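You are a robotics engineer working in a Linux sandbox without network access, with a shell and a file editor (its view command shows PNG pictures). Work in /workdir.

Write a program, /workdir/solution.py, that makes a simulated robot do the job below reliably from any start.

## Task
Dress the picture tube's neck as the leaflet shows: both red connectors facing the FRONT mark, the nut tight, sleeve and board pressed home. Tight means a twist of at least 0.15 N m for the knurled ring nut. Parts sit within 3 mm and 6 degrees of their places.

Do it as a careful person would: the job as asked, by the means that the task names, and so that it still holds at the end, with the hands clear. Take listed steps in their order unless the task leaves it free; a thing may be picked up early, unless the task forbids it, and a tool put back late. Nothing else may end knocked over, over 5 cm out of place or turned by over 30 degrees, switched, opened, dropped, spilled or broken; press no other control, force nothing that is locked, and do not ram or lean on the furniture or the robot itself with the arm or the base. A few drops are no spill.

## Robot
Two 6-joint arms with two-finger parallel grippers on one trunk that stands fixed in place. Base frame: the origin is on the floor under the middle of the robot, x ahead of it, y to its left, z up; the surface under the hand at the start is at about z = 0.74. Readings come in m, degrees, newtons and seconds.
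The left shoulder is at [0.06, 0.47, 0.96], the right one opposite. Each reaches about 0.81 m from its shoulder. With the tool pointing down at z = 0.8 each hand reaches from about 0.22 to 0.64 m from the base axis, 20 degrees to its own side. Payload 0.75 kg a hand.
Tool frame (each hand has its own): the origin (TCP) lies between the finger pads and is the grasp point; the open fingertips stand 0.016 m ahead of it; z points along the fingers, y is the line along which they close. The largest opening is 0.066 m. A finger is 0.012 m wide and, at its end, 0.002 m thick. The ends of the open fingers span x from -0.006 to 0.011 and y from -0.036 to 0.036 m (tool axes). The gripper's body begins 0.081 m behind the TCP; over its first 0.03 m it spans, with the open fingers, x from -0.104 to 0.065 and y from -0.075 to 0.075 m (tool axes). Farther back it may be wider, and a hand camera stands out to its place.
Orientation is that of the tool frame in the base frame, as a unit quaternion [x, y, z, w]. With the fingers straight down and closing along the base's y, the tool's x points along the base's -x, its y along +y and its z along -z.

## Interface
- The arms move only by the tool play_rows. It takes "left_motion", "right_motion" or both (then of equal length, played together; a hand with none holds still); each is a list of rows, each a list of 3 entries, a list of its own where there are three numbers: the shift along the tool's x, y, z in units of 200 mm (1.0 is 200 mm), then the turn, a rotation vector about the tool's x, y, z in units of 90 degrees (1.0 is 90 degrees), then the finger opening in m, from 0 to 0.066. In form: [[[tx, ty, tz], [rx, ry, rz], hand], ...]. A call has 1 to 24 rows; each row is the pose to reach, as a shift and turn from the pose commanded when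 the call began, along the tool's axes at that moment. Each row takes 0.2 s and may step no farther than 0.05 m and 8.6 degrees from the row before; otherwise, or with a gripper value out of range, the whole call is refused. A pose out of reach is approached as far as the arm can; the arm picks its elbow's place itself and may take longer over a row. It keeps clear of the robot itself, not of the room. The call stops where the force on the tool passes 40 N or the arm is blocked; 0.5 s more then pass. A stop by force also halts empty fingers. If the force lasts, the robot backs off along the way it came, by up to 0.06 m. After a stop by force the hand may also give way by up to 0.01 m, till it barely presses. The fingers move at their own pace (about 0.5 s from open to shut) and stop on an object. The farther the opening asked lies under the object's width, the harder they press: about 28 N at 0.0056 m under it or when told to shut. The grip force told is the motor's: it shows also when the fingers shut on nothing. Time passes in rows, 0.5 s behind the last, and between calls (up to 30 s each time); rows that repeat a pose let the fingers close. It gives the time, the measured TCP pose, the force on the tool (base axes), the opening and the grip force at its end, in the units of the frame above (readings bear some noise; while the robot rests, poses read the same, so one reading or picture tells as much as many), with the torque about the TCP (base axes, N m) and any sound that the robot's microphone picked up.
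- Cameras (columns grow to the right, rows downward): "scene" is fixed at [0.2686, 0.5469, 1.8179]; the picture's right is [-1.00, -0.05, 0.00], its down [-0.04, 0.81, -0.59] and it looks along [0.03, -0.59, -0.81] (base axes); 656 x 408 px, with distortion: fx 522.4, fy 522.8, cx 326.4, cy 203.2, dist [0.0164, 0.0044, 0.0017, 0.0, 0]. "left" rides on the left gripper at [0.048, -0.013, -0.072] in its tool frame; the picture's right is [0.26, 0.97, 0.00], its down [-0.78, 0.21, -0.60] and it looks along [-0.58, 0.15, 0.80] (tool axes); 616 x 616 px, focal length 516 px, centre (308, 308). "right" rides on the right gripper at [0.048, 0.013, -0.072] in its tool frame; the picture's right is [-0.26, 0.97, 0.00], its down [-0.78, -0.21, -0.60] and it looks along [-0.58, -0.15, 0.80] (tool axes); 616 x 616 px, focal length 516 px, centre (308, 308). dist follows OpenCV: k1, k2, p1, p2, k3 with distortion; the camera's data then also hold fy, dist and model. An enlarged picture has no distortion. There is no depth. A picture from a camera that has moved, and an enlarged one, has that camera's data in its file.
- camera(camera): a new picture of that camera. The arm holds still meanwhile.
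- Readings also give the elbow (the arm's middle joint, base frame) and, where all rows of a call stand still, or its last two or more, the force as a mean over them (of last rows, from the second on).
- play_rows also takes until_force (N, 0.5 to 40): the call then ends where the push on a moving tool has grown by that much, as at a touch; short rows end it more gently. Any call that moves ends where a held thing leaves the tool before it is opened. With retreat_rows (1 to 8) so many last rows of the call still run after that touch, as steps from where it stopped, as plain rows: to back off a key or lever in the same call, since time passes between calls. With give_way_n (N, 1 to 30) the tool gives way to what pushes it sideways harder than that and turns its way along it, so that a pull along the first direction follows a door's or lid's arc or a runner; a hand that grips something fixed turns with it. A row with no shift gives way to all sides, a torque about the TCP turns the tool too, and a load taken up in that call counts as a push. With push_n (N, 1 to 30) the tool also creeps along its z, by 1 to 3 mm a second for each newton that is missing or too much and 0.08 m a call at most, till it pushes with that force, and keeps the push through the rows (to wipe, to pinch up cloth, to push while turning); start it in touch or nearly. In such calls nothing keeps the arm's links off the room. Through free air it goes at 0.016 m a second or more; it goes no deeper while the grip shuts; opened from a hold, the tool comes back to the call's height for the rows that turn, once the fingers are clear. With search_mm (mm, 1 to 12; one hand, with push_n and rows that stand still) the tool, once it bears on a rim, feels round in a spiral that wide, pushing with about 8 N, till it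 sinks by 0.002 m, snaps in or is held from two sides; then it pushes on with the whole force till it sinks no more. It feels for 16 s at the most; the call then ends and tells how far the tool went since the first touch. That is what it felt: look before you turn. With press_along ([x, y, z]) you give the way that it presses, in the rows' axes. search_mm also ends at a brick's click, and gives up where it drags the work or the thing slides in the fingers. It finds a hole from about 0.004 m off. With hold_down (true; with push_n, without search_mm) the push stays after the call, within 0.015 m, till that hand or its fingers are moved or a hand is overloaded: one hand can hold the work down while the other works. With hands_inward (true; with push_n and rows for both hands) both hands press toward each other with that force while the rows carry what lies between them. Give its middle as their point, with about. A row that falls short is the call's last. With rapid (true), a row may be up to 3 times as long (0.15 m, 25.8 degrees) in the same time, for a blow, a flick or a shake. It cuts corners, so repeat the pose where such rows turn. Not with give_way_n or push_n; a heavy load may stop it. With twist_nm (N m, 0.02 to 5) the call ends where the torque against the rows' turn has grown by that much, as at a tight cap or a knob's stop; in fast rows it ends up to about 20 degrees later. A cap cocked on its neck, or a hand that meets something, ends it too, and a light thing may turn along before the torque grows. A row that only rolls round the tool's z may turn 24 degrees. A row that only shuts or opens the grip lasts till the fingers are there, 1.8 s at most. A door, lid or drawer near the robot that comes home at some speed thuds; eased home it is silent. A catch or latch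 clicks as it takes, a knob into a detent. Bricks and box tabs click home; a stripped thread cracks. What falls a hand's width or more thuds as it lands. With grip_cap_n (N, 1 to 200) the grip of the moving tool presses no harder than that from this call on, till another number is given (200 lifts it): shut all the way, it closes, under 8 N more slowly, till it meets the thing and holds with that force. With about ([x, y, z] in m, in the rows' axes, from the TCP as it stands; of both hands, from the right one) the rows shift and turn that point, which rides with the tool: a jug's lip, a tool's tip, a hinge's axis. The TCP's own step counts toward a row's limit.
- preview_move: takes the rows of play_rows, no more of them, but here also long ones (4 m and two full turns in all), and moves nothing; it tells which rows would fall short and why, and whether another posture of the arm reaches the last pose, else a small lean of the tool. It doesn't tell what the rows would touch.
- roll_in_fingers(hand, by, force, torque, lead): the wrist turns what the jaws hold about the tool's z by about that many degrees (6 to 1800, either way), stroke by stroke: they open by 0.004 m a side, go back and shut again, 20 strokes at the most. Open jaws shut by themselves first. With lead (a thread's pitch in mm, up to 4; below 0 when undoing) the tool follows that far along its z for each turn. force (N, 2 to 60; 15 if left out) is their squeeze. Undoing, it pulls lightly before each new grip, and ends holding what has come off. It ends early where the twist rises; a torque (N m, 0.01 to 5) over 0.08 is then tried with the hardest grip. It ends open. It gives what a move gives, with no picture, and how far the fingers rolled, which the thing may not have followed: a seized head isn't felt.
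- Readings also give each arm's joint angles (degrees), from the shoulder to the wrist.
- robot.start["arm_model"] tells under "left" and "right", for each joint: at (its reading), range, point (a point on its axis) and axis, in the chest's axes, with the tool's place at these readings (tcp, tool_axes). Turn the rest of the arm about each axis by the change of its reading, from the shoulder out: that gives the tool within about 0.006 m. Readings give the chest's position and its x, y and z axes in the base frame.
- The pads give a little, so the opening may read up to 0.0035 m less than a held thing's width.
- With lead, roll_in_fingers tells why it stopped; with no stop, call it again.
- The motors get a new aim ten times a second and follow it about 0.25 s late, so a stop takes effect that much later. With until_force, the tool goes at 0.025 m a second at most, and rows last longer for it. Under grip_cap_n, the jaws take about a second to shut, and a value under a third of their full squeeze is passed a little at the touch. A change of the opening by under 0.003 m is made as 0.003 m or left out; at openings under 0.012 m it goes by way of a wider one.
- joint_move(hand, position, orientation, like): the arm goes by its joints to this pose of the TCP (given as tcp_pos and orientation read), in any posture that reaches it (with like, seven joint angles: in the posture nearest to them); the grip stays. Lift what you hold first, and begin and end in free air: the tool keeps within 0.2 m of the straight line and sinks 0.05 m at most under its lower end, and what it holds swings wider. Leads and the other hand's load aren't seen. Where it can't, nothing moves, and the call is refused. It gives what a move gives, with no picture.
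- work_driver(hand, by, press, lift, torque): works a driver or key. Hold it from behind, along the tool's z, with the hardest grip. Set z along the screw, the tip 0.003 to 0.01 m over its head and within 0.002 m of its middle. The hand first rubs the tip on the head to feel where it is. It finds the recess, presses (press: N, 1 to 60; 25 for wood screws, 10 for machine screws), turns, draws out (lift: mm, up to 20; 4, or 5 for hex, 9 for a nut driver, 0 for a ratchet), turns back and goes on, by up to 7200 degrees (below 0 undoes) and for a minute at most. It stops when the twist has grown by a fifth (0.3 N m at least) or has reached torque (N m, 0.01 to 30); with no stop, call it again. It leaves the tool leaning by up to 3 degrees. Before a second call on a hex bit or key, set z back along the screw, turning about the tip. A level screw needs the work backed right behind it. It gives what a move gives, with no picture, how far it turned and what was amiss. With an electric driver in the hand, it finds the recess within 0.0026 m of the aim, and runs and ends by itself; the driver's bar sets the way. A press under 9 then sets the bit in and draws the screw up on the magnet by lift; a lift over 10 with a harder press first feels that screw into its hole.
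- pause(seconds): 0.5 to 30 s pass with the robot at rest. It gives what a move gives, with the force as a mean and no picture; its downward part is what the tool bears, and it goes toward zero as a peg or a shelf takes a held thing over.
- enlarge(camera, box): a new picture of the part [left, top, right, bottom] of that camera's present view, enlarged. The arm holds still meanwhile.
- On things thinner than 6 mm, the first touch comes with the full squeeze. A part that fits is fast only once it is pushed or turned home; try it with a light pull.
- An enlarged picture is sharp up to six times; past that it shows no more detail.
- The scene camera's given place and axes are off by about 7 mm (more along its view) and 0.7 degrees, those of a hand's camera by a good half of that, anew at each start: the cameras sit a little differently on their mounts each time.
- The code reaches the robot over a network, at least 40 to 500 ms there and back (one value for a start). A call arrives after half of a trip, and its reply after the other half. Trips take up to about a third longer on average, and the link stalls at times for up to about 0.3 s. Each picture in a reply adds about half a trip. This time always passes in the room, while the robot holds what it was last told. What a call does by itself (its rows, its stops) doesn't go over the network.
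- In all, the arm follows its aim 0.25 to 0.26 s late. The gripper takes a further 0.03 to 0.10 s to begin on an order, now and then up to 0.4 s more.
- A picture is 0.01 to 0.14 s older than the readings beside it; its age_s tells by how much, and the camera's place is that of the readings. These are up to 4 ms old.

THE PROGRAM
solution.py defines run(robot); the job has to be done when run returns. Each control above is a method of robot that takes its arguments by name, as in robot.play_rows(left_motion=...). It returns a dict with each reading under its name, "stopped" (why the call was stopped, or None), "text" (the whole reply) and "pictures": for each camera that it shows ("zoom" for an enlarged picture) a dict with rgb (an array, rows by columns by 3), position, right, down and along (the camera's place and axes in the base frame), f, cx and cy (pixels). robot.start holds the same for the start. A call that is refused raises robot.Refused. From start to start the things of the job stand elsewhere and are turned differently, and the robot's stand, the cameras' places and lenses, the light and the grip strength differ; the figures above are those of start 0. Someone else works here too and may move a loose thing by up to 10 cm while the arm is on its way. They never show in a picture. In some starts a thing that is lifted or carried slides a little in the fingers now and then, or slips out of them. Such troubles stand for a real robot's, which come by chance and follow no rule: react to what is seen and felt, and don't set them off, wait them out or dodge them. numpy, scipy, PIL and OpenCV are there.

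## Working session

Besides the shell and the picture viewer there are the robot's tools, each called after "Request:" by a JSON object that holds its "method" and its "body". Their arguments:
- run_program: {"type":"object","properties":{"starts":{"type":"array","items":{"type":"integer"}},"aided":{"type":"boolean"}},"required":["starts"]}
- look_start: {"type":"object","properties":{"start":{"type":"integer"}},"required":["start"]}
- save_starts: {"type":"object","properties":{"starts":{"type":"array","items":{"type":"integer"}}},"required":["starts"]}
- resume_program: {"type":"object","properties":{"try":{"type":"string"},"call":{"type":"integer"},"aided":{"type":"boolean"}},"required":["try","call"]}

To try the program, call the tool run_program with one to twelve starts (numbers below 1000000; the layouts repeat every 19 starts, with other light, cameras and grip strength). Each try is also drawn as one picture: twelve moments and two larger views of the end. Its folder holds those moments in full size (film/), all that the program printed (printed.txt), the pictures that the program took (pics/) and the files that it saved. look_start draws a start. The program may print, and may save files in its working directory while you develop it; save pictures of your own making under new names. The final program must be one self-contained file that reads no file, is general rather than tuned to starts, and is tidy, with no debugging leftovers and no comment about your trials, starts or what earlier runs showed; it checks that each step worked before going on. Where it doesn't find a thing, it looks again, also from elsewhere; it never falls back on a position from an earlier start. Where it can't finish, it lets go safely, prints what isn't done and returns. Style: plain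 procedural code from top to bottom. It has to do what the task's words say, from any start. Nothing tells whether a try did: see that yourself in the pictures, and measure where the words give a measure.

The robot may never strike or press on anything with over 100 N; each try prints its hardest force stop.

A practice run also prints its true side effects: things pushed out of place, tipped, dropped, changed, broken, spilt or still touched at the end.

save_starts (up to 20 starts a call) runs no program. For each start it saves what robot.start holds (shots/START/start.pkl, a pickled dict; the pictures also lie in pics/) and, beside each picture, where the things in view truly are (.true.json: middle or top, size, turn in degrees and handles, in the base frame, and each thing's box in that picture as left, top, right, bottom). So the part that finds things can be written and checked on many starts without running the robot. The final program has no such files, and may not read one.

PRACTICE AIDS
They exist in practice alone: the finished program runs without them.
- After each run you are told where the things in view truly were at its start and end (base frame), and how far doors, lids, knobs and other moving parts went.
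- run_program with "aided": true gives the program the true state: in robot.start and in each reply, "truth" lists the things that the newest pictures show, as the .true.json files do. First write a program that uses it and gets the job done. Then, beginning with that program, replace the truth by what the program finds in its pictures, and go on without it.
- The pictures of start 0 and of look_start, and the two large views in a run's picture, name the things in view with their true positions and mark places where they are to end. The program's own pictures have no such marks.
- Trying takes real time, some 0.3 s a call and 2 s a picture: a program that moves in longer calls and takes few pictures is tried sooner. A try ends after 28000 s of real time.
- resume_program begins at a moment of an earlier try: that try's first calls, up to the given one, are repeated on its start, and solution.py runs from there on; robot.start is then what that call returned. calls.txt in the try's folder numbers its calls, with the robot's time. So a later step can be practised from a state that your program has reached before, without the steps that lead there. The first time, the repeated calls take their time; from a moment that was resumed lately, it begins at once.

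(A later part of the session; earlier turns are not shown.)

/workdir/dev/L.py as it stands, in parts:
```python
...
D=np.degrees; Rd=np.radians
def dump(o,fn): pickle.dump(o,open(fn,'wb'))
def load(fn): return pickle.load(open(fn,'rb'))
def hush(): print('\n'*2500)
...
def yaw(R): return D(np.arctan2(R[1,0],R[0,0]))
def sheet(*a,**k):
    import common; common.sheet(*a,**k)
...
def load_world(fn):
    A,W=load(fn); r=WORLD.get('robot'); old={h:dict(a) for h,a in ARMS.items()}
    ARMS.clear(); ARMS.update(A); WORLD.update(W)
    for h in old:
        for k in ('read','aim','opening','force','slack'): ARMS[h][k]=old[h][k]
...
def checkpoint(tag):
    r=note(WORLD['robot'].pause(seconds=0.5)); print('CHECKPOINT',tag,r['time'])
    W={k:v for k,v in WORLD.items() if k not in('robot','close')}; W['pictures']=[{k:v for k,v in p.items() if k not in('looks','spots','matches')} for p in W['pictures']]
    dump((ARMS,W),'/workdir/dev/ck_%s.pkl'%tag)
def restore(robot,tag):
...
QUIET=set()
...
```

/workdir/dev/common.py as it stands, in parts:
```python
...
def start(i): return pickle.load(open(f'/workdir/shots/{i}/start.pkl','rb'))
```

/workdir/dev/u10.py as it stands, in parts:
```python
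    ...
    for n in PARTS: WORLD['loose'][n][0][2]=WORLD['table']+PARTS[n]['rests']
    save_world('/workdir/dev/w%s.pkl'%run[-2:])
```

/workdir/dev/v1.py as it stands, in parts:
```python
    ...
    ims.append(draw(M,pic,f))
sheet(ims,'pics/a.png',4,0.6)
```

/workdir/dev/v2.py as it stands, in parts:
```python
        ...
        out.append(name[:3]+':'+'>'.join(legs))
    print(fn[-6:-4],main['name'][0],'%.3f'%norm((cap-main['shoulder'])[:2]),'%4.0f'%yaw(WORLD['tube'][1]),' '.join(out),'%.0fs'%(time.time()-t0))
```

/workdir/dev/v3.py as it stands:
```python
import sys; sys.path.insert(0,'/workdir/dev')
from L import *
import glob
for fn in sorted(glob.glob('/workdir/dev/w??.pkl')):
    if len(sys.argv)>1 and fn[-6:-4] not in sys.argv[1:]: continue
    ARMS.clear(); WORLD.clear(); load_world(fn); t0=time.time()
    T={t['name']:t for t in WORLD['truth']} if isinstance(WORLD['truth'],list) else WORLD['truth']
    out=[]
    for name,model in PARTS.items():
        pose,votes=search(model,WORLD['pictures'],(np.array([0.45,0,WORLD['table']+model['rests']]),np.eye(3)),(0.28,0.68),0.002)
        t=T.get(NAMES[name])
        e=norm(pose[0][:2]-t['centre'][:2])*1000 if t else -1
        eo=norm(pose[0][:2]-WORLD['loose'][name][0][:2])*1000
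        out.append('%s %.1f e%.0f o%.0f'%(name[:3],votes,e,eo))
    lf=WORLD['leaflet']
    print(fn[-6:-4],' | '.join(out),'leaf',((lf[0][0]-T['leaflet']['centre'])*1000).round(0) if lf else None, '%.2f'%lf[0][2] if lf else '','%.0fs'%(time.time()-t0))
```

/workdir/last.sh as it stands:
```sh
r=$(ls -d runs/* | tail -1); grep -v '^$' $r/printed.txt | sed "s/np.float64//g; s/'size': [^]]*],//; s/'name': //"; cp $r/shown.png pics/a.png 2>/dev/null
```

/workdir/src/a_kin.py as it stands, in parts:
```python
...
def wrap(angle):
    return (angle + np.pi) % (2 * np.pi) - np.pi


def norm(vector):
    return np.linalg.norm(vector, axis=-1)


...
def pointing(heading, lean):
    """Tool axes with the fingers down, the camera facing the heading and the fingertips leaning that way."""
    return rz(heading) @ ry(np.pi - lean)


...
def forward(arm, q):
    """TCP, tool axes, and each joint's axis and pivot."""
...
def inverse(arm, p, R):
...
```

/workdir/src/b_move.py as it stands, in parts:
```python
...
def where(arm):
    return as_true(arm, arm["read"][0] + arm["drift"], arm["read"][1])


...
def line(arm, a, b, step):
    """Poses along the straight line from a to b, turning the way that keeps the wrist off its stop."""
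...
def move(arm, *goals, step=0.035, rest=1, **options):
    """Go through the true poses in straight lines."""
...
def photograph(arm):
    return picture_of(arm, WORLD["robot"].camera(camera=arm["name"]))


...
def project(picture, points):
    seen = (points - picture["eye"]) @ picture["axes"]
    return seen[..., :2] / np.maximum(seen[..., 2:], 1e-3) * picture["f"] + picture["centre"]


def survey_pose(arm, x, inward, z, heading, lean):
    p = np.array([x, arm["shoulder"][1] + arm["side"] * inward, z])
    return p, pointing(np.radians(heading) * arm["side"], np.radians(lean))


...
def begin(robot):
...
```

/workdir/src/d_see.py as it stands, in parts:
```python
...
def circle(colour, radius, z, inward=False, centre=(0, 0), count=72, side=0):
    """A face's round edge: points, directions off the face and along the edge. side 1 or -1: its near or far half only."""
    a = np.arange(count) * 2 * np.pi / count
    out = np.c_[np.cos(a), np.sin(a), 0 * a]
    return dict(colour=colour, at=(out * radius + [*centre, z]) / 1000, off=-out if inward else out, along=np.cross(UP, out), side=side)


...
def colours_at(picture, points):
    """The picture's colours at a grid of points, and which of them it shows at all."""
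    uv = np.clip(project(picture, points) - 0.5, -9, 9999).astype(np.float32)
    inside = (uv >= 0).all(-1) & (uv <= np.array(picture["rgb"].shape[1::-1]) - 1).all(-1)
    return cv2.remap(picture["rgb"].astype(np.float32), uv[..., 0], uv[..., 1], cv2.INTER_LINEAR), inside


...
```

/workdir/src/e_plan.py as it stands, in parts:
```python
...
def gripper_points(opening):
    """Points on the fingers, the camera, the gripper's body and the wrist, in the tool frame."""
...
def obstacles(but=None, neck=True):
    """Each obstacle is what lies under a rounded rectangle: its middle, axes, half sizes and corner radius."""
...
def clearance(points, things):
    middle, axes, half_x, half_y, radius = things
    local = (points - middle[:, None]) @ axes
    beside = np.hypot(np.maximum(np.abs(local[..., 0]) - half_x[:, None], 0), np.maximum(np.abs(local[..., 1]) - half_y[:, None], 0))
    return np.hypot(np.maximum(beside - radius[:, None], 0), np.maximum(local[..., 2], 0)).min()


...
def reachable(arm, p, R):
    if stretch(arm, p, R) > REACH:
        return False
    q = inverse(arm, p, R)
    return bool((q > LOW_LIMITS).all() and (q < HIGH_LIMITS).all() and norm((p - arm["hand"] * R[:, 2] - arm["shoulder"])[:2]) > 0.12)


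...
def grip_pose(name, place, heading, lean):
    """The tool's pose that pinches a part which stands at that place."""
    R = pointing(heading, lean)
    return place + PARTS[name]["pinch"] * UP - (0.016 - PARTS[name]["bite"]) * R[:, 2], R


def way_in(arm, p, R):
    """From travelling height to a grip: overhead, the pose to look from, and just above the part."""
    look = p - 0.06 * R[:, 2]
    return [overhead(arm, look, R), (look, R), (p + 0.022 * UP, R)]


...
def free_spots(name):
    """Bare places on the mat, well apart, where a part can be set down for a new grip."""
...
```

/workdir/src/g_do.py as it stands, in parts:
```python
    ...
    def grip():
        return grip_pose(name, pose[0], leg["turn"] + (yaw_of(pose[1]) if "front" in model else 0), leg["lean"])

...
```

```bash
cd /workdir; sed -i "s/((lf\[0\]\[0\]-T\['leaflet'\]\['centre'\])\*1000).round(0) if lf else None/((lf[0][0]-T.get('leaflet',dict(centre=0))['centre'])*1000).round(0) if lf else None/" dev/v3.py; python3 dev/v3.py
```

```text
19 yok 7.5 e6 o0 | sle 8.6 e6 o4 | ora 5.2 e4 o2 | blu 10.1 e6 o3 | gre 6.0 e3 o0 | nut 10.4 e4 o0 | boa 4.2 e4 o3 leaf [ 599. -291.  876.] 0.23 12s
20 yok 11.0 e2 o2 | sle 10.4 e3 o0 | ora 9.2 e2 o0 | blu 10.4 e4 o0 | gre 10.8 e2 o0 | nut 7.2 e4 o0 | boa 7.1 e1 o3 leaf [ 618. -183.  874.] 0.23 12s
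21 yok 11.4 e3 o2 | sle 10.2 e2 o2 | ora 7.1 e5 o2 | blu 9.5 e3 o0 | gre 8.0 e5 o2 | nut 10.1 e3 o0 | boa 6.6 e0 o0 leaf [702. -88. 875.] 0.23 13s
22 yok 10.9 e4 o2 | sle 8.1 e4 o0 | ora 9.9 e-1 o2 | blu 10.4 e2 o2 | gre 10.6 e4 o3 | nut 10.7 e4 o0 | boa 5.7 e7 o0 leaf [664. -65. 874.] 0.23 13s
23 yok 8.1 e4 o0 | sle 10.3 e3 o3 | ora 10.3 e1 o2 | blu 9.0 e4 o0 | gre 10.1 e3 o2 | nut 7.0 e3 o2 | boa 5.5 e1 o0 leaf [748.  57. 875.] 0.23 12s
24 yok 13.2 e1 o0 | sle 7.6 e1 o2 | ora 7.2 e5 o2 | blu 11.0 e3 o2 | gre 7.8 e3 o0 | nut 7.9 e1 o0 | boa 4.6 e3 o0 leaf [663. -80. 877.] 0.23 13s
26 yok 10.7 e8 o2 | sle 9.9 e2 o0 | ora 5.4 e12 o0 | blu 8.1 e10 o0 | gre 5.4 e12 o0 | nut 6.8 e7 o2 | boa 8.4 e6 o0 leaf [-1. 26.  3.] 0.24 13s
27 yok 7.7 e3 o0 | sle 10.2 e3 o2 | ora 7.8 e4 o2 | blu 13.1 e2 o2 | gre 10.1 e2 o0 | nut 9.1 e-1 o2 | boa 3.9 e4 o0 leaf [ 681. -100.  875.] 0.23 13s
28 yok 7.4 e3 o0 | sle 9.4 e7 o2 | ora 9.6 e1 o0 | blu 12.5 e5 o0 | gre 10.0 e4 o3 | nut 6.9 e3 o0 | boa 4.2 e1 o0 leaf [ 682. -248.  875.] 0.24 13s
29 yok 11.3 e4 o0 | sle 11.9 e6 o2 | ora 9.8 e-1 o0 | blu 10.5 e5 o0 | gre 8.3 e-1 o0 | nut 8.4 e1 o3 | boa 4.0 e1 o2 leaf [ 664. -126.  874.] 0.23 13s
30 yok 8.6 e0 o3 | sle 8.6 e2 o0 | ora 5.9 e2 o3 | blu 10.2 e4 o2 | gre 8.4 e4 o2 | nut 9.6 e2 o2 | boa 6.8 e1 o0 leaf [703.  32. 875.] 0.23 13s
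31 yok 10.9 e8 o0 | sle 10.8 e3 o2 | ora 9.5 e14 o2 | blu 9.3 e11 o2 | gre 10.7 e12 o2 | nut 9.5 e7 o2 | boa 6.0 e5 o2 leaf [676.  38. 874.] 0.23 13s
32 yok 9.6 e1 o2 | sle 7.7 e4 o2 | ora 8.2 e2 o0 | blu 11.7 e3 o0 | gre 10.0 e1 o0 | nut 9.0 e1 o0 | boa 5.7 e-1 o2 leaf [641. -25. 873.] 0.23 13s
33 yok 9.3 e9 o0 | sle 8.6 e8 o2 | ora 7.3 e-1 o3 | blu 11.0 e-1 o0 | gre 9.6 e-1 o2 | nut 7.6 e8 o0 | boa 4.5 e7 o0 leaf [688. -80. 875.] 0.23 13s
34 yok 7.8 e8 o2 | sle 8.6 e5 o6 | ora 8.3 e8 o2 | blu 11.1 e5 o0 | gre 9.2 e6 o0 | nut 8.5 e5 o2 | boa 3.9 e7 o0 leaf [ 624. -147.  876.] 0.23 13s
35 yok 10.7 e10 o0 | sle 10.2 e8 o0 | ora 8.2 e9 o0 | blu 12.0 e6 o0 | gre 9.2 e9 o0 | nut 8.1 e5 o0 | boa 4.0 e9 o0 leaf [ 628. -177.  874.] 0.23 13s
36 yok 13.2 e5 o2 | sle 8.8 e1 o2 | ora 8.2 e4 o0 | blu 12.8 e2 o0 | gre 11.5 e3 o0 | nut 9.4 e3 o0 | boa 3.5 e4 o0 leaf [ 669. -185.  874.] 0.24 13s
```

```bash
cd /workdir; cat > dev/v4.py <<'E'
import sys; sys.path.insert(0,'/workdir/dev')
from L import *
ims=[]
for n in sys.argv[1:]:
    ARMS.clear(); WORLD.clear(); load_world('/workdir/dev/w%s.pkl'%n)
    S=600; im=np.full((int(0.85*S),int(1.3*S),3),255,np.uint8)
    def P(p): return (int((0.6-p[1])*S),int((0.87-p[0])*S))
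    for m,ax,hx,hy,r in zip(*obstacles()):
        if hx==0: cv2.circle(im,P(m),int(r*S),(0,0,0),1)
        else: cv2.polylines(im,[np.array([P(m+ax@[a*(hx+r),b*(hy+r),0]) for a,b in ((1,1),(1,-1),(-1,-1),(-1,1))])],True,(120,120,120),1)
    for name,(p,R) in WORLD['loose'].items():
        cv2.putText(im,name[:3],P(p),0,0.45,(200,0,0),1)
        if 'front' in PARTS[name]: cv2.line(im,P(p),P(p+R[:,0]*0.04),(255,0,0),2)
    p,R=WORLD['tube']; cv2.line(im,P(p),P(p+R[:,0]*0.1),(255,0,0),2)
    for a in ARMS.values():
        cv2.circle(im,P(a['shoulder']),5,(0,0,255),-1); cv2.circle(im,P(a['shoulder']),int(0.597*S),(0,0,255),1)
    for s in free_spots('yoke'): cv2.circle(im,P(s),3,(0,160,0),-1)
    cv2.putText(im,n,(5,20),0,0.7,(0,0,0),2)
    ims.append(im)
sheet(ims,'pics/a.png',2,1)
E
python3 dev/v4.py 23 26 28 29 30 31
```

```text
(no output)
```

View /workdir/pics/a.png

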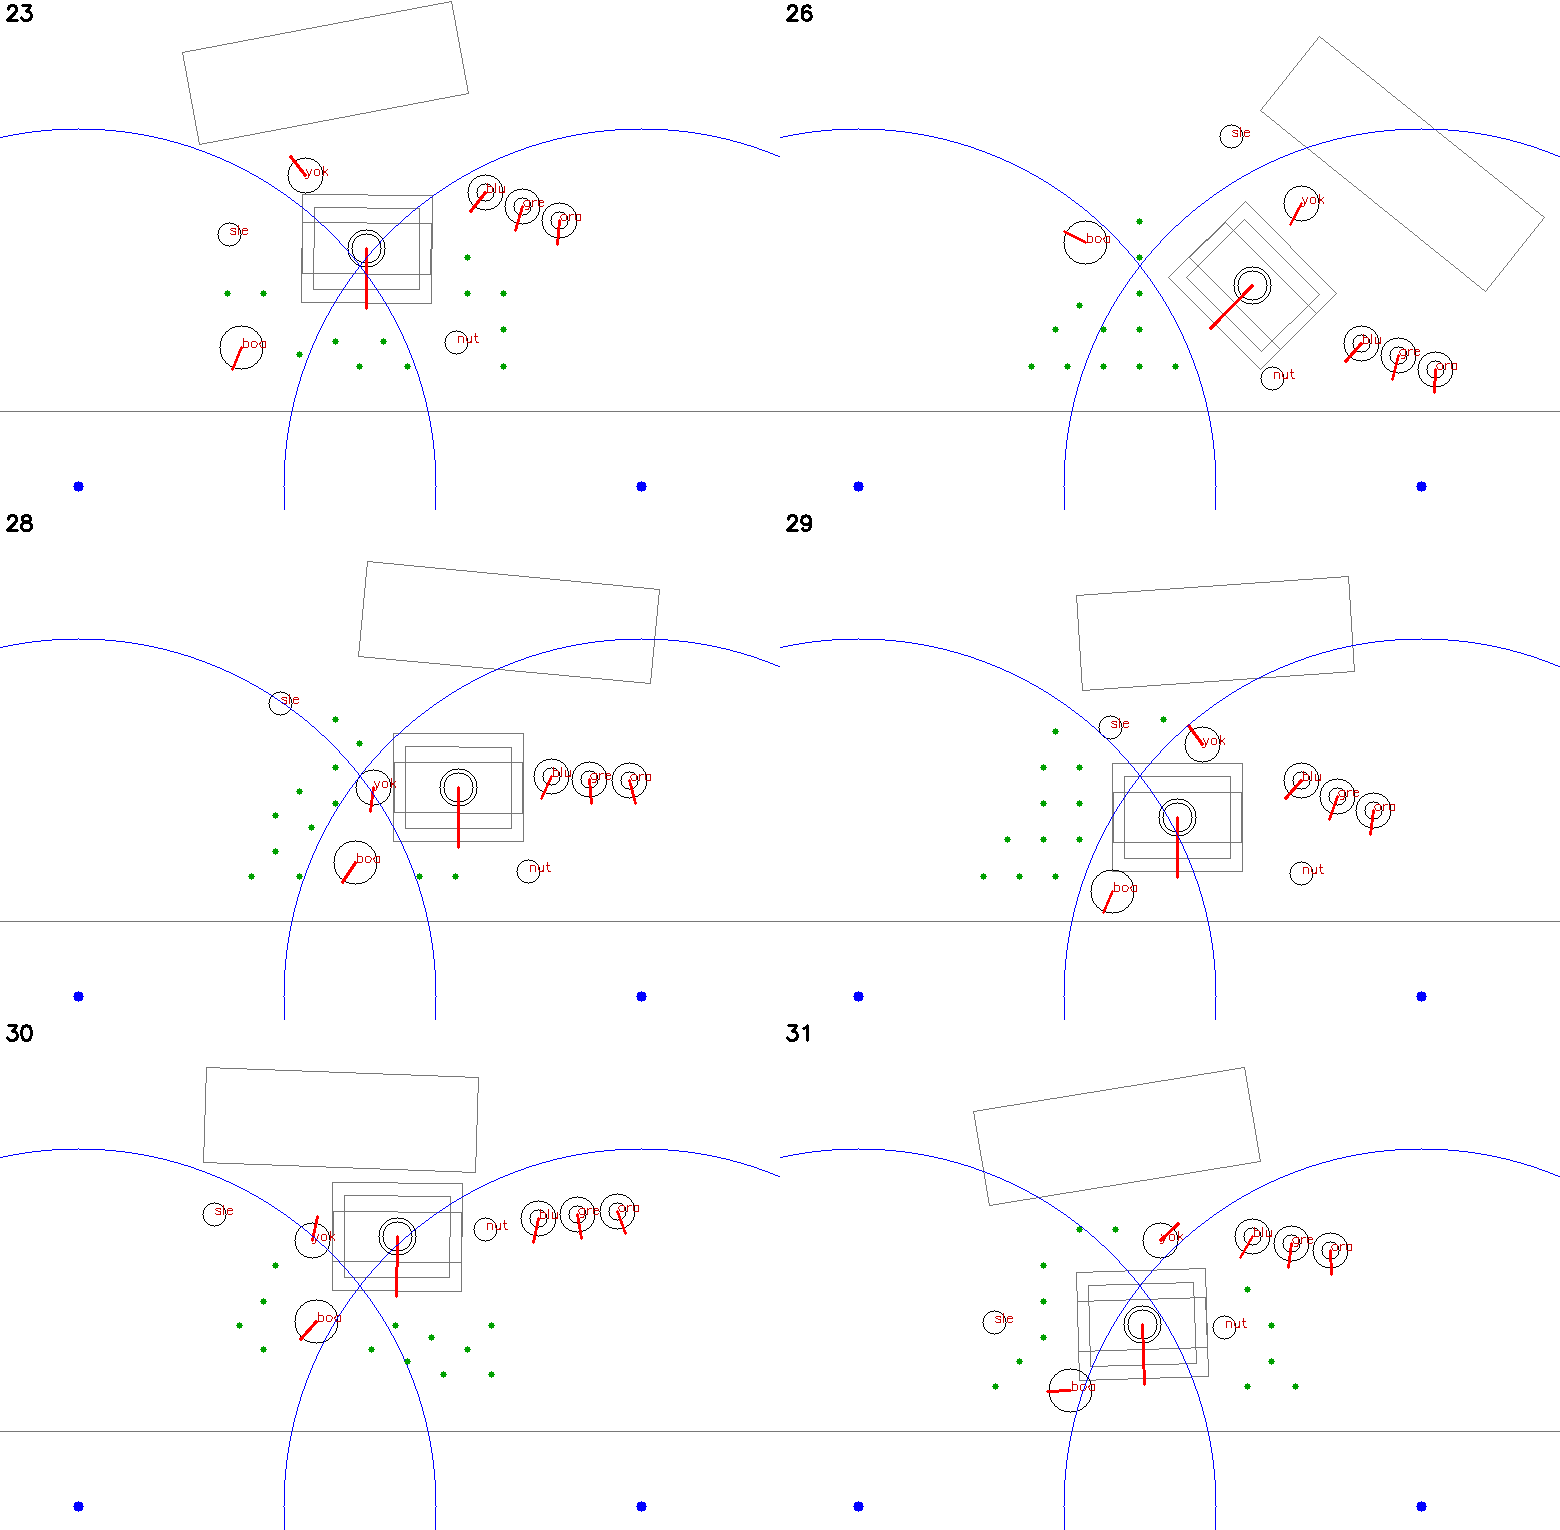

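```bash
cd /workdir; cat > dev/v5.py <<'E'
import sys; sys.path.insert(0,'/workdir/dev')
from L import *
def diag(n,name):
    ARMS.clear(); WORLD.clear(); load_world('/workdir/dev/w%s.pkl'%n)
    for k in list(PARTS)[:list(PARTS).index(name)]: del WORLD['loose'][k]
    place,axes=WORLD['loose'][name]; things=obstacles(but=name)
    print('==',n,name,place.round(3),'yaw %.0f'%yaw(axes))
    for arm in ARMS.values():
        res=[]
        for h in HEADINGS:
            for lean in Rd([-30,-20,-10,0,7,14,21,28,35,42,50,60]):
                pose=grip_pose(name,place,h,lean)
                if not reachable(arm,*pose): continue
                path=way_in(arm,*pose)+[pose]
                ok=[reachable(arm,*q) for q in path]
                hand=gripper_points(min(WIDE_OPEN,PARTS[name]['width']+0.016)); R=pose[1]
                def gaps(pts): return np.array([clearance(pts,[c[i:i+1] for c in things]) for i in range(len(things[0]))])
                g=gaps(pose[0]+hand@R.T)
                places=np.concatenate([np.linspace(a[0],b[0],2+int(norm(a[0]-b[0])/0.03)) for a,b in zip(path,path[1:])])
                gp=gaps((places[:,None]+hand@R.T).reshape(-1,3))
                pv=forward(arm,inverse(arm,*pose))[3]; gf=gaps(np.linspace(pv[2],pv[3],10))-0.045
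                res.append((min(g.min(),gf.min()),'h%.0f(t%.0f) l%.0f end%.0f[%d] path%.0f[%d] fore%.0f %s'%(D(h),D(wrap(h-Rd(yaw(axes)))),D(lean),g.min()*1000,g.argmin(),gp.min()*1000,gp.argmin(),gf.min()*1000,''.join('1' if o else '0' for o in ok))))
        res.sort(reverse=True)
        print(' ',arm['name'],len(res)); 
        for r in res[:5]: print('    ',r[1])
for a in sys.argv[1:]: diag(*a.split(':'))
E
python3 dev/v5.py 23:yoke 26:sleeve 26:nut 29:sleeve 31:yoke 31:board 31:sleeve; python3 -c "
import pickle
s=pickle.load(open('/workdir/shots/0/start.pkl','rb')); m=s['arm_model']['right']; print({k:m[k] for k in m})"
```

```text
== 23 yoke [0.577 0.091 0.74 ] yaw 38
  right 0
  left 25
     h290(t-108) l28 end19[1] path19[1] fore135 1111
     h290(t-108) l35 end18[1] path18[1] fore137 1111
     h290(t-108) l42 end18[1] path18[1] fore121 1111
     h280(t-118) l42 end18[1] path18[1] fore124 1111
     h110(t72) l-30 end18[3] path18[3] fore136 1111
== 26 sleeve [ 0.643 -0.153  0.741] yaw 0
  right 0
  left 0
== 26 nut [ 0.239 -0.221  0.741] yaw 0
  right 207
     h90(t90) l0 end0[1] path0[1] fore89 1111
     h90(t90) l-30 end0[0] path0[0] fore65 1111
     h90(t90) l-20 end0[0] path0[0] fore79 1111
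     h90(t90) l-10 end0[0] path0[0] fore85 1111
     h80(t80) l0 end0[0] path0[0] fore89 1111
  left 0
== 29 sleeve [0.507 0.049 0.739] yaw 0
  right 0
  left 40
     h270(t-90) l35 end35[1] path35[1] fore120 1111
     h270(t-90) l28 end35[1] path35[1] fore119 1111
     h270(t-90) l42 end35[6] path35[6] fore123 1111
     h90(t90) l-30 end34[1] path34[1] fore119 1111
     h270(t-90) l50 end34[1] path34[1] fore126 1111
== 31 yoke [ 0.503 -0.035  0.739] yaw -46
  right 45
     h90(t136) l35 end22[3] path22[3] fore120 1111
     h90(t136) l28 end21[3] path21[3] fore121 1111
     h90(t136) l42 end20[3] path20[3] fore119 1111
     h270(t-44) l-30 end19[3] path19[3] fore122 1111
     h90(t136) l50 end19[3] path19[3] fore106 1111
  left 4
     h310(t-4) l35 end0[3] path0[3] fore18 1111
     h300(t-14) l35 end0[3] path0[3] fore39 1111
     h290(t-24) l42 end0[3] path0[3] fore63 1011
     h320(t6) l35 end0[3] path0[3] fore-3 1111
== 31 board [0.253 0.115 0.739] yaw 92
  right 44
     h90(t-2) l28 end0[0] path0[0] fore41 1111
     h90(t-2) l21 end0[0] path0[0] fore49 1111
     h80(t-12) l28 end0[0] path0[0] fore59 1111
     h80(t-12) l21 end0[0] path0[0] fore62 1111
     h70(t-22) l28 end0[0] path0[0] fore75 1111
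  left 279
     h290(t-162) l0 end15[5] path15[5] fore95 1111
     h250(t158) l28 end13[1] path13[1] fore109 1111
     h250(t158) l21 end13[1] path13[1] fore112 1111
     h0(t-92) l-10 end13[5] path13[5] fore72 1111
     h280(t-172) l7 end13[0] path13[0] fore107 1111
== 31 sleeve [0.365 0.243 0.739] yaw 0
  right 0
  left 268
     h250(t-110) l42 end114[11] path114[11] fore193 1111
     h250(t-110) l50 end114[11] path114[11] fore191 1111
     h250(t-110) l35 end113[0] path113[0] fore193 1111
     h250(t-110) l60 end112[6] path112[6] fore188 1111
     h260(t-100) l35 end111[0] path111[0] fore177 1111
{'at': [38.5, -1.09, 0.0, 83.5, 0.01, 98.41, 38.34], 'range': [[-175.0, 175.0], [-104.0, 70.0], [0.0, 0.0], [2.0, 178.0], [-175.0, 175.0], [-105.0, 126.0], [-175.0, 175.0]], 'point': [[0.06, -0.47, -0.048], [0.06, -0.47, 0.0], [0.06, -0.47, 0.0], [0.1021, -0.4365, 0.3011], [0.2573, -0.3131, 0.3275], [0.3348, -0.2514, 0.3407], [0.3337, -0.2523, 0.236]], 'axis': [[0.0, 0.0, 1.0], [-0.6225, 0.7826, 0.0], [0.0, 0.0, 0.0], [-0.6225, 0.7826, 0.0], [0.7757, 0.6171, 0.1321], [-0.6225, 0.7826, 0.0002], [-0.0113, -0.0088, -0.9999]], 'slides': [False, False, False, False, False, False, False], 'tcp': [0.3327, -0.2531, 0.141], 'tool_axes': [[-0.9999, -0.002, 0.0105], [-0.0021, 1.0, -0.0088], [-0.0105, -0.0088, -0.9999]]}
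```

```bash
cd /workdir; cat > solution.py <<'E'
import sys; sys.path.insert(0,'/workdir/dev')
from L import *
def run(robot):
    begin(robot); load_world('/workdir/dev/w21.pkl'); QUIET.add('settle')
    L,Rr=ARMS['left'],ARMS['right']
    out=[]
    move(Rr,survey_pose(Rr,*PARKED)); move(L,survey_pose(L,*PARKED))
    move(Rr,(np.array([0.30,-0.20,1.12]),pointing(Rd(70),Rd(10))))
    move(Rr,(np.array([0.31,-0.12,1.19]),pointing(Rd(60),Rd(85))),rest=3)
    print(where(Rr), D(inverse(Rr,*Rr['read'])))
    for h in (-120,-75,-30,15,60):
        move(L,(np.array([0.40,0.12,0.93]),pointing(Rd(h),0)),rest=3)
        photograph(L); p=photograph(Rr)
        out.append(({k:v for k,v in p.items() if k!='arm'},where(L)))
    dump(out,'grip.pkl'); hush()
E
```

```text
(no output)
```

Request:
{"method": "run_program", "body": {"starts": [21]}}

```text
start 21: the program ran to its end; ended at 37 s after 20 calls; force stops 0; side effects: none; picture: runs/027_start21/film.png
truly, at the start (base frame, m): deflection yoke middle [0.529, -0.083, 0.763], turned 114.0 degrees; purity ring middle [0.542, -0.504, 0.76], turned -51.0 degrees; four-pole ring middle [0.487, -0.381, 0.76], turned -86.0 degrees; six-pole ring middle [0.514, -0.443, 0.76], turned -61.0 degrees; magnet sleeve middle [0.441, 0.066, 0.756], turned -76.0 degrees; knurled ring nut middle [0.383, -0.359, 0.745], turned -124.0 degrees; neck board middle [0.355, 0.025, 0.754], turned -116.0 degrees
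truly, at the end (base frame, m): deflection yoke middle [0.529, -0.083, 0.763], turned 114.0 degrees; purity ring middle [0.542, -0.504, 0.76], turned -51.0 degrees; four-pole ring middle [0.487, -0.381, 0.76], turned -86.0 degrees; six-pole ring middle [0.514, -0.443, 0.76], turned -61.0 degrees; magnet sleeve middle [0.441, 0.066, 0.756], turned -76.0 degrees; knurled ring nut middle [0.383, -0.359, 0.745], turned -124.0 degrees; neck board middle [0.355, 0.025, 0.754], turned -116.0 degrees; leaflet middle [0.723, -0.093, 0.873], turned -91.0 degrees
```

```bash
cd /workdir; sh last.sh; cat > dev/v6.py <<'E'
import sys; sys.path.insert(0,'/workdir/dev')
from L import *
ims=[]
for pic,(p,R) in load('runs/027_start21/grip.pkl'):
    im=(255*(pic['rgb']/255)**0.5).astype(np.uint8).copy()
    for z,c in ((-0.081,(255,0,0)),(-0.111,(255,255,0))):
        pts=project(pic,p+np.array([(-0.104,-0.075,z),(0.065,-0.075,z),(0.065,0.075,z),(-0.104,0.075,z)])@R.T)
        cv2.polylines(im,[pts.round().astype(np.int32)],True,c,1)
    for u in project(pic,p+gripper_points(0.066)@R.T): cv2.circle(im,tuple(int(v) for v in u),1,(0,255,255),-1)
    ims.append(im)
sheet(ims,'pics/a.png',3,0.85)
E
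python3 dev/v6.py
```

```text
(array([ 0.3084, -0.1204,  1.1949]), array([[-0.0348, -0.8653,  0.5   ],
       [-0.066 ,  0.5012,  0.8628],
       [-0.9972, -0.003 , -0.0745]])) [  49.7789  -12.3899  111.9325  117.5449   10.9139 -121.8226]
```

View /workdir/pics/a.png

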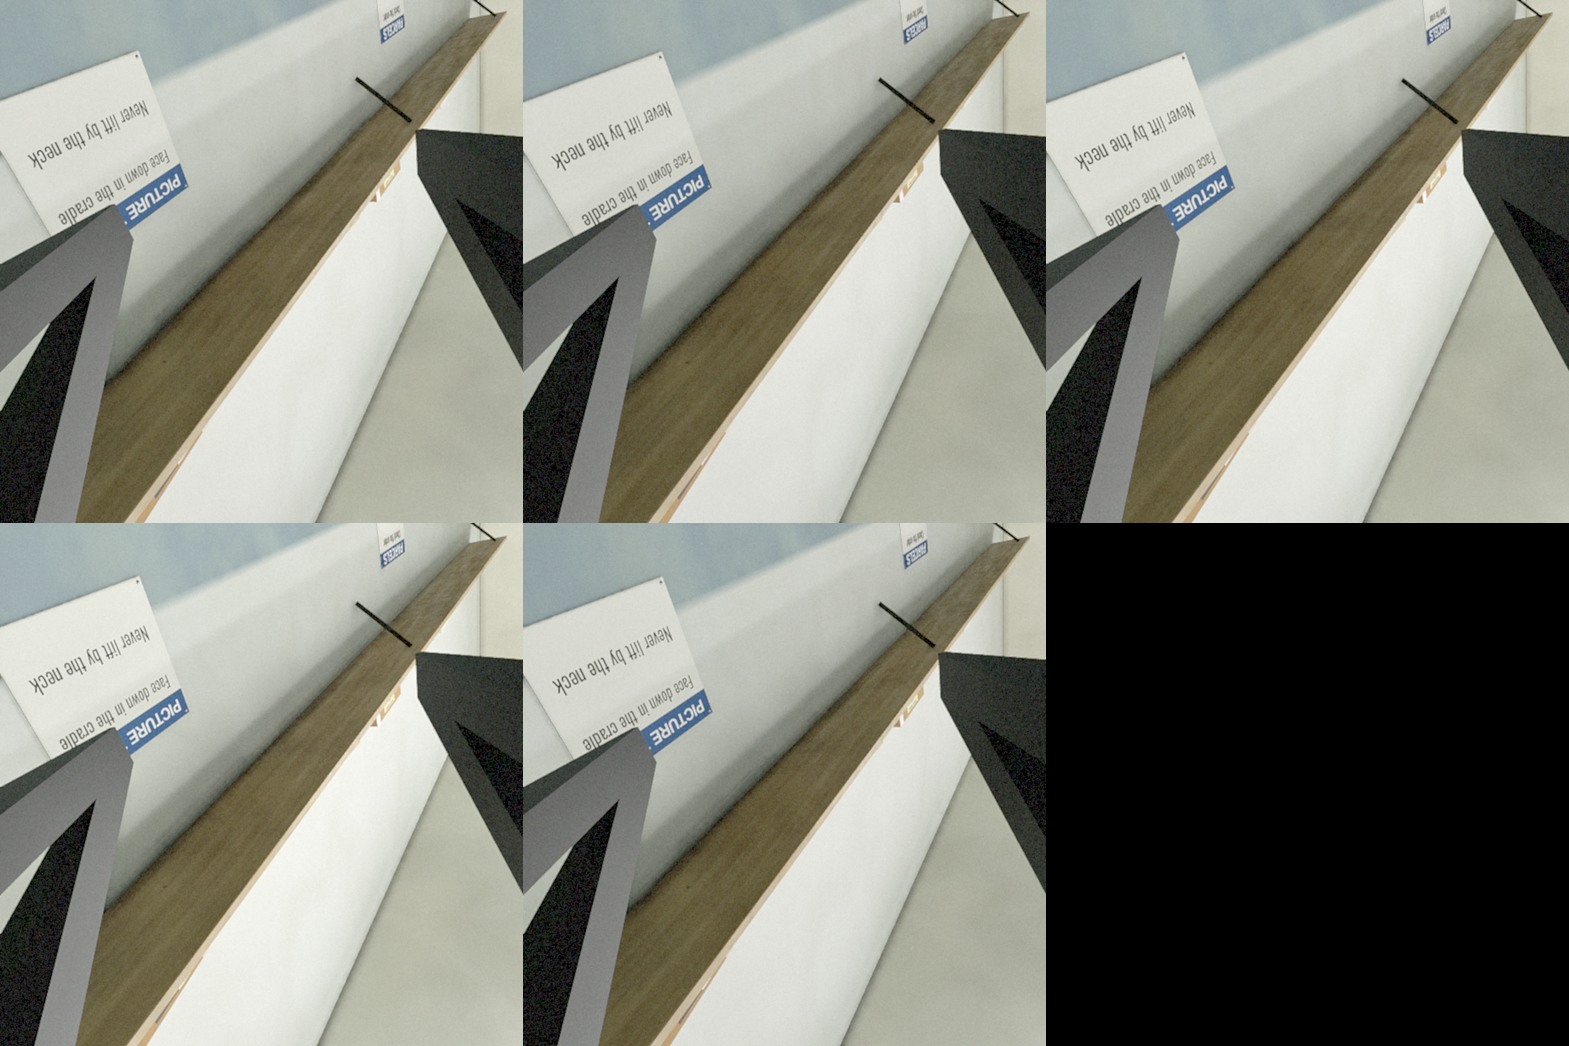

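```bash
cd /workdir; python3 - <<'E'
s=open('solution.py').read()
s=s.replace("np.array([0.31,-0.12,1.19]),pointing(Rd(60),Rd(85))","np.array([0.31,-0.16,1.05]),pointing(Rd(65),Rd(42))")
open('solution.py','w').write(s)
E
```

```text
(no output)
```

Request:
{"method": "run_program", "body": {"starts": [21]}}

```text
start 21: the program ran to its end; ended at 31 s after 19 calls; force stops 0; side effects: none; picture: runs/028_start21/film.png
truly, at the start (base frame, m): deflection yoke middle [0.529, -0.083, 0.763], turned 114.0 degrees; purity ring middle [0.542, -0.504, 0.76], turned -51.0 degrees; four-pole ring middle [0.487, -0.381, 0.76], turned -86.0 degrees; six-pole ring middle [0.514, -0.443, 0.76], turned -61.0 degrees; magnet sleeve middle [0.441, 0.066, 0.756], turned -76.0 degrees; knurled ring nut middle [0.383, -0.359, 0.745], turned -124.0 degrees; neck board middle [0.355, 0.025, 0.754], turned -116.0 degrees
truly, at the end (base frame, m): deflection yoke middle [0.529, -0.083, 0.763], turned 114.0 degrees; purity ring middle [0.542, -0.504, 0.76], turned -51.0 degrees; four-pole ring middle [0.487, -0.381, 0.76], turned -86.0 degrees; six-pole ring middle [0.514, -0.443, 0.76], turned -61.0 degrees; magnet sleeve middle [0.441, 0.066, 0.756], turned -76.0 degrees; knurled ring nut middle [0.383, -0.359, 0.745], turned -124.0 degrees; leaflet middle [0.723, -0.093, 0.873], turned -91.0 degrees
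```

```bash
cd /workdir; sh last.sh; sed -i 's/027_/028_/' dev/v6.py; python3 dev/v6.py
```

```text
(array([ 0.3098, -0.1586,  1.047 ]), array([[-0.3151, -0.9089,  0.2731],
       [-0.6811,  0.4169,  0.6018],
       [-0.6609,  0.0037, -0.7505]])) [ 44.1504  -3.71   107.0064  22.347   39.2892 -36.4892]
```

View /workdir/pics/a.png

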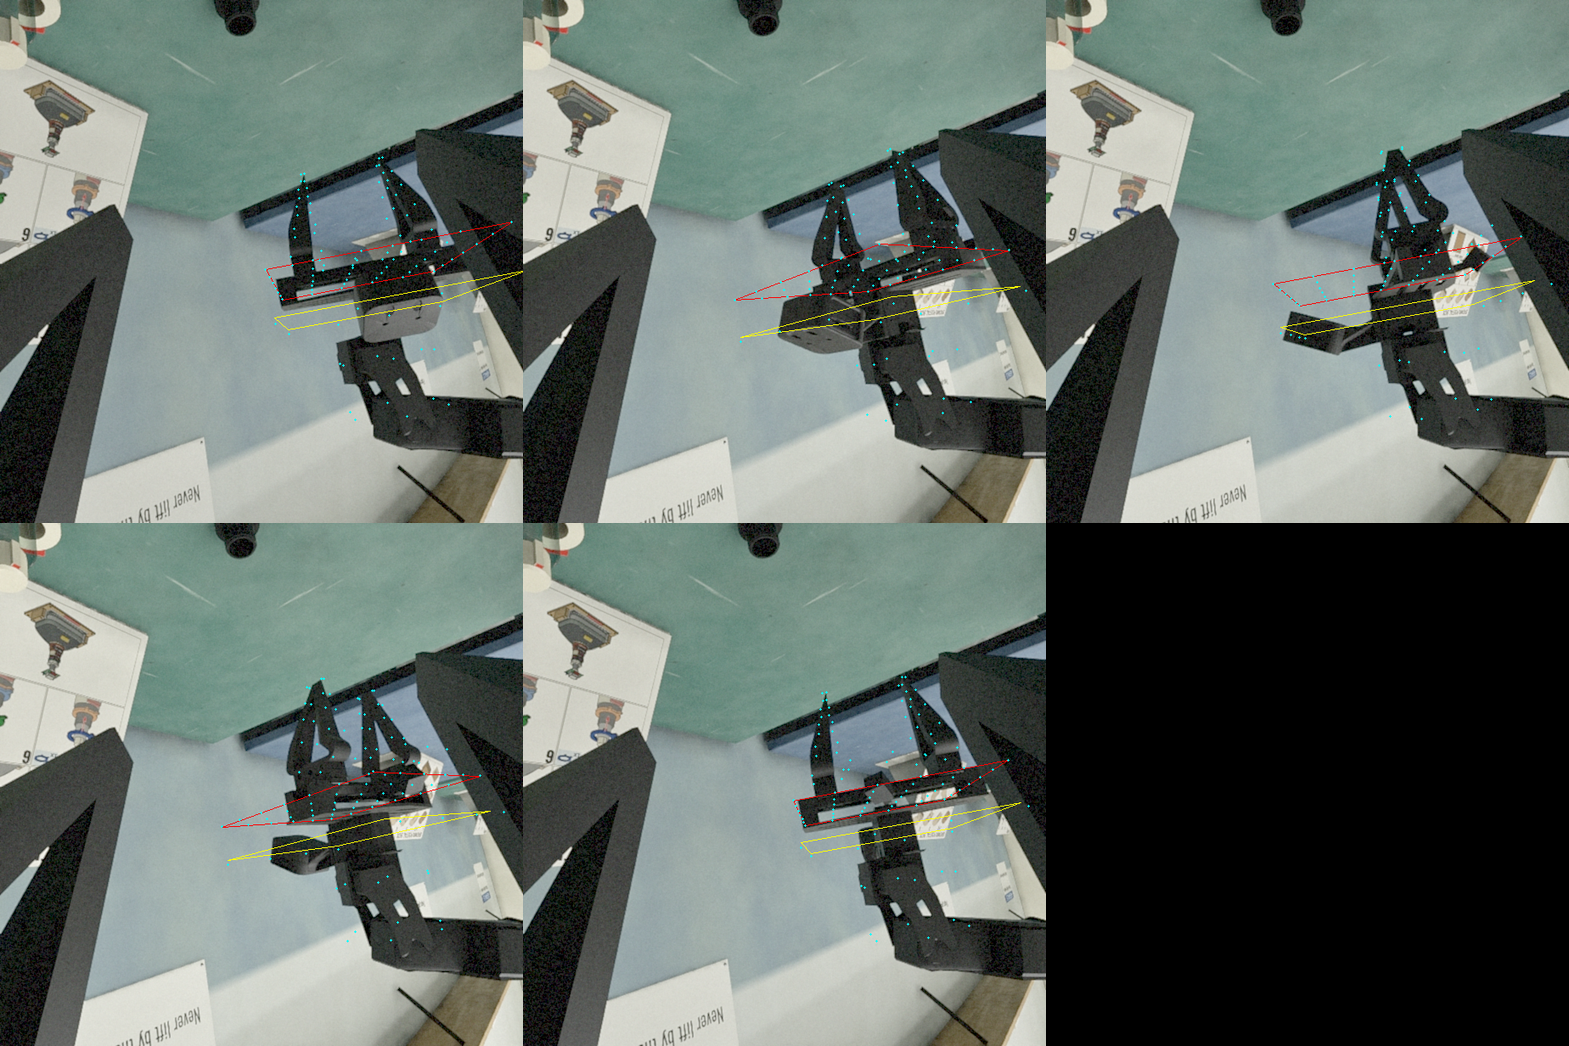

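```bash
cd /workdir; cat > dev/v6.py <<'E'
import sys; sys.path.insert(0,'/workdir/dev')
from L import *
G=load('runs/028_start21/grip.pkl'); ims=[]
for i,axis,off in ((2,1,0),(0,0,-0.09),(4,0,0.02),(4,0,0.055)):
    pic,(p,R)=G[i]
    print('eye in tool',((pic['eye']-p)@R).round(3))
    s=np.arange(-130,110,0.4)/1000; z=np.arange(-220,30,0.4)/1000
    g=np.stack(np.broadcast_arrays(s,off,z[:,None]) if axis==1 else np.broadcast_arrays(off,s,z[:,None]),-1)
    im=(255*(colours_at(pic,p+g@R.T)[0]/255)**0.45).astype(np.uint8).copy()
    for k in range(-120,110,20):
        for j in range(-200,30,20):
            cv2.circle(im,(int((k+130)*2.5),int((j+220)*2.5)),3 if k==0 or j==0 else 1,(255,255,0),-1)
    ims.append(im)
sheet(ims,'pics/a.png',2,1)
E
python3 dev/v6.py
```

```text
eye in tool [-0.058 -0.37  -0.134]
eye in tool [-0.37   0.057 -0.133]
eye in tool [ 0.37  -0.06  -0.134]
eye in tool [ 0.37  -0.06  -0.134]
```

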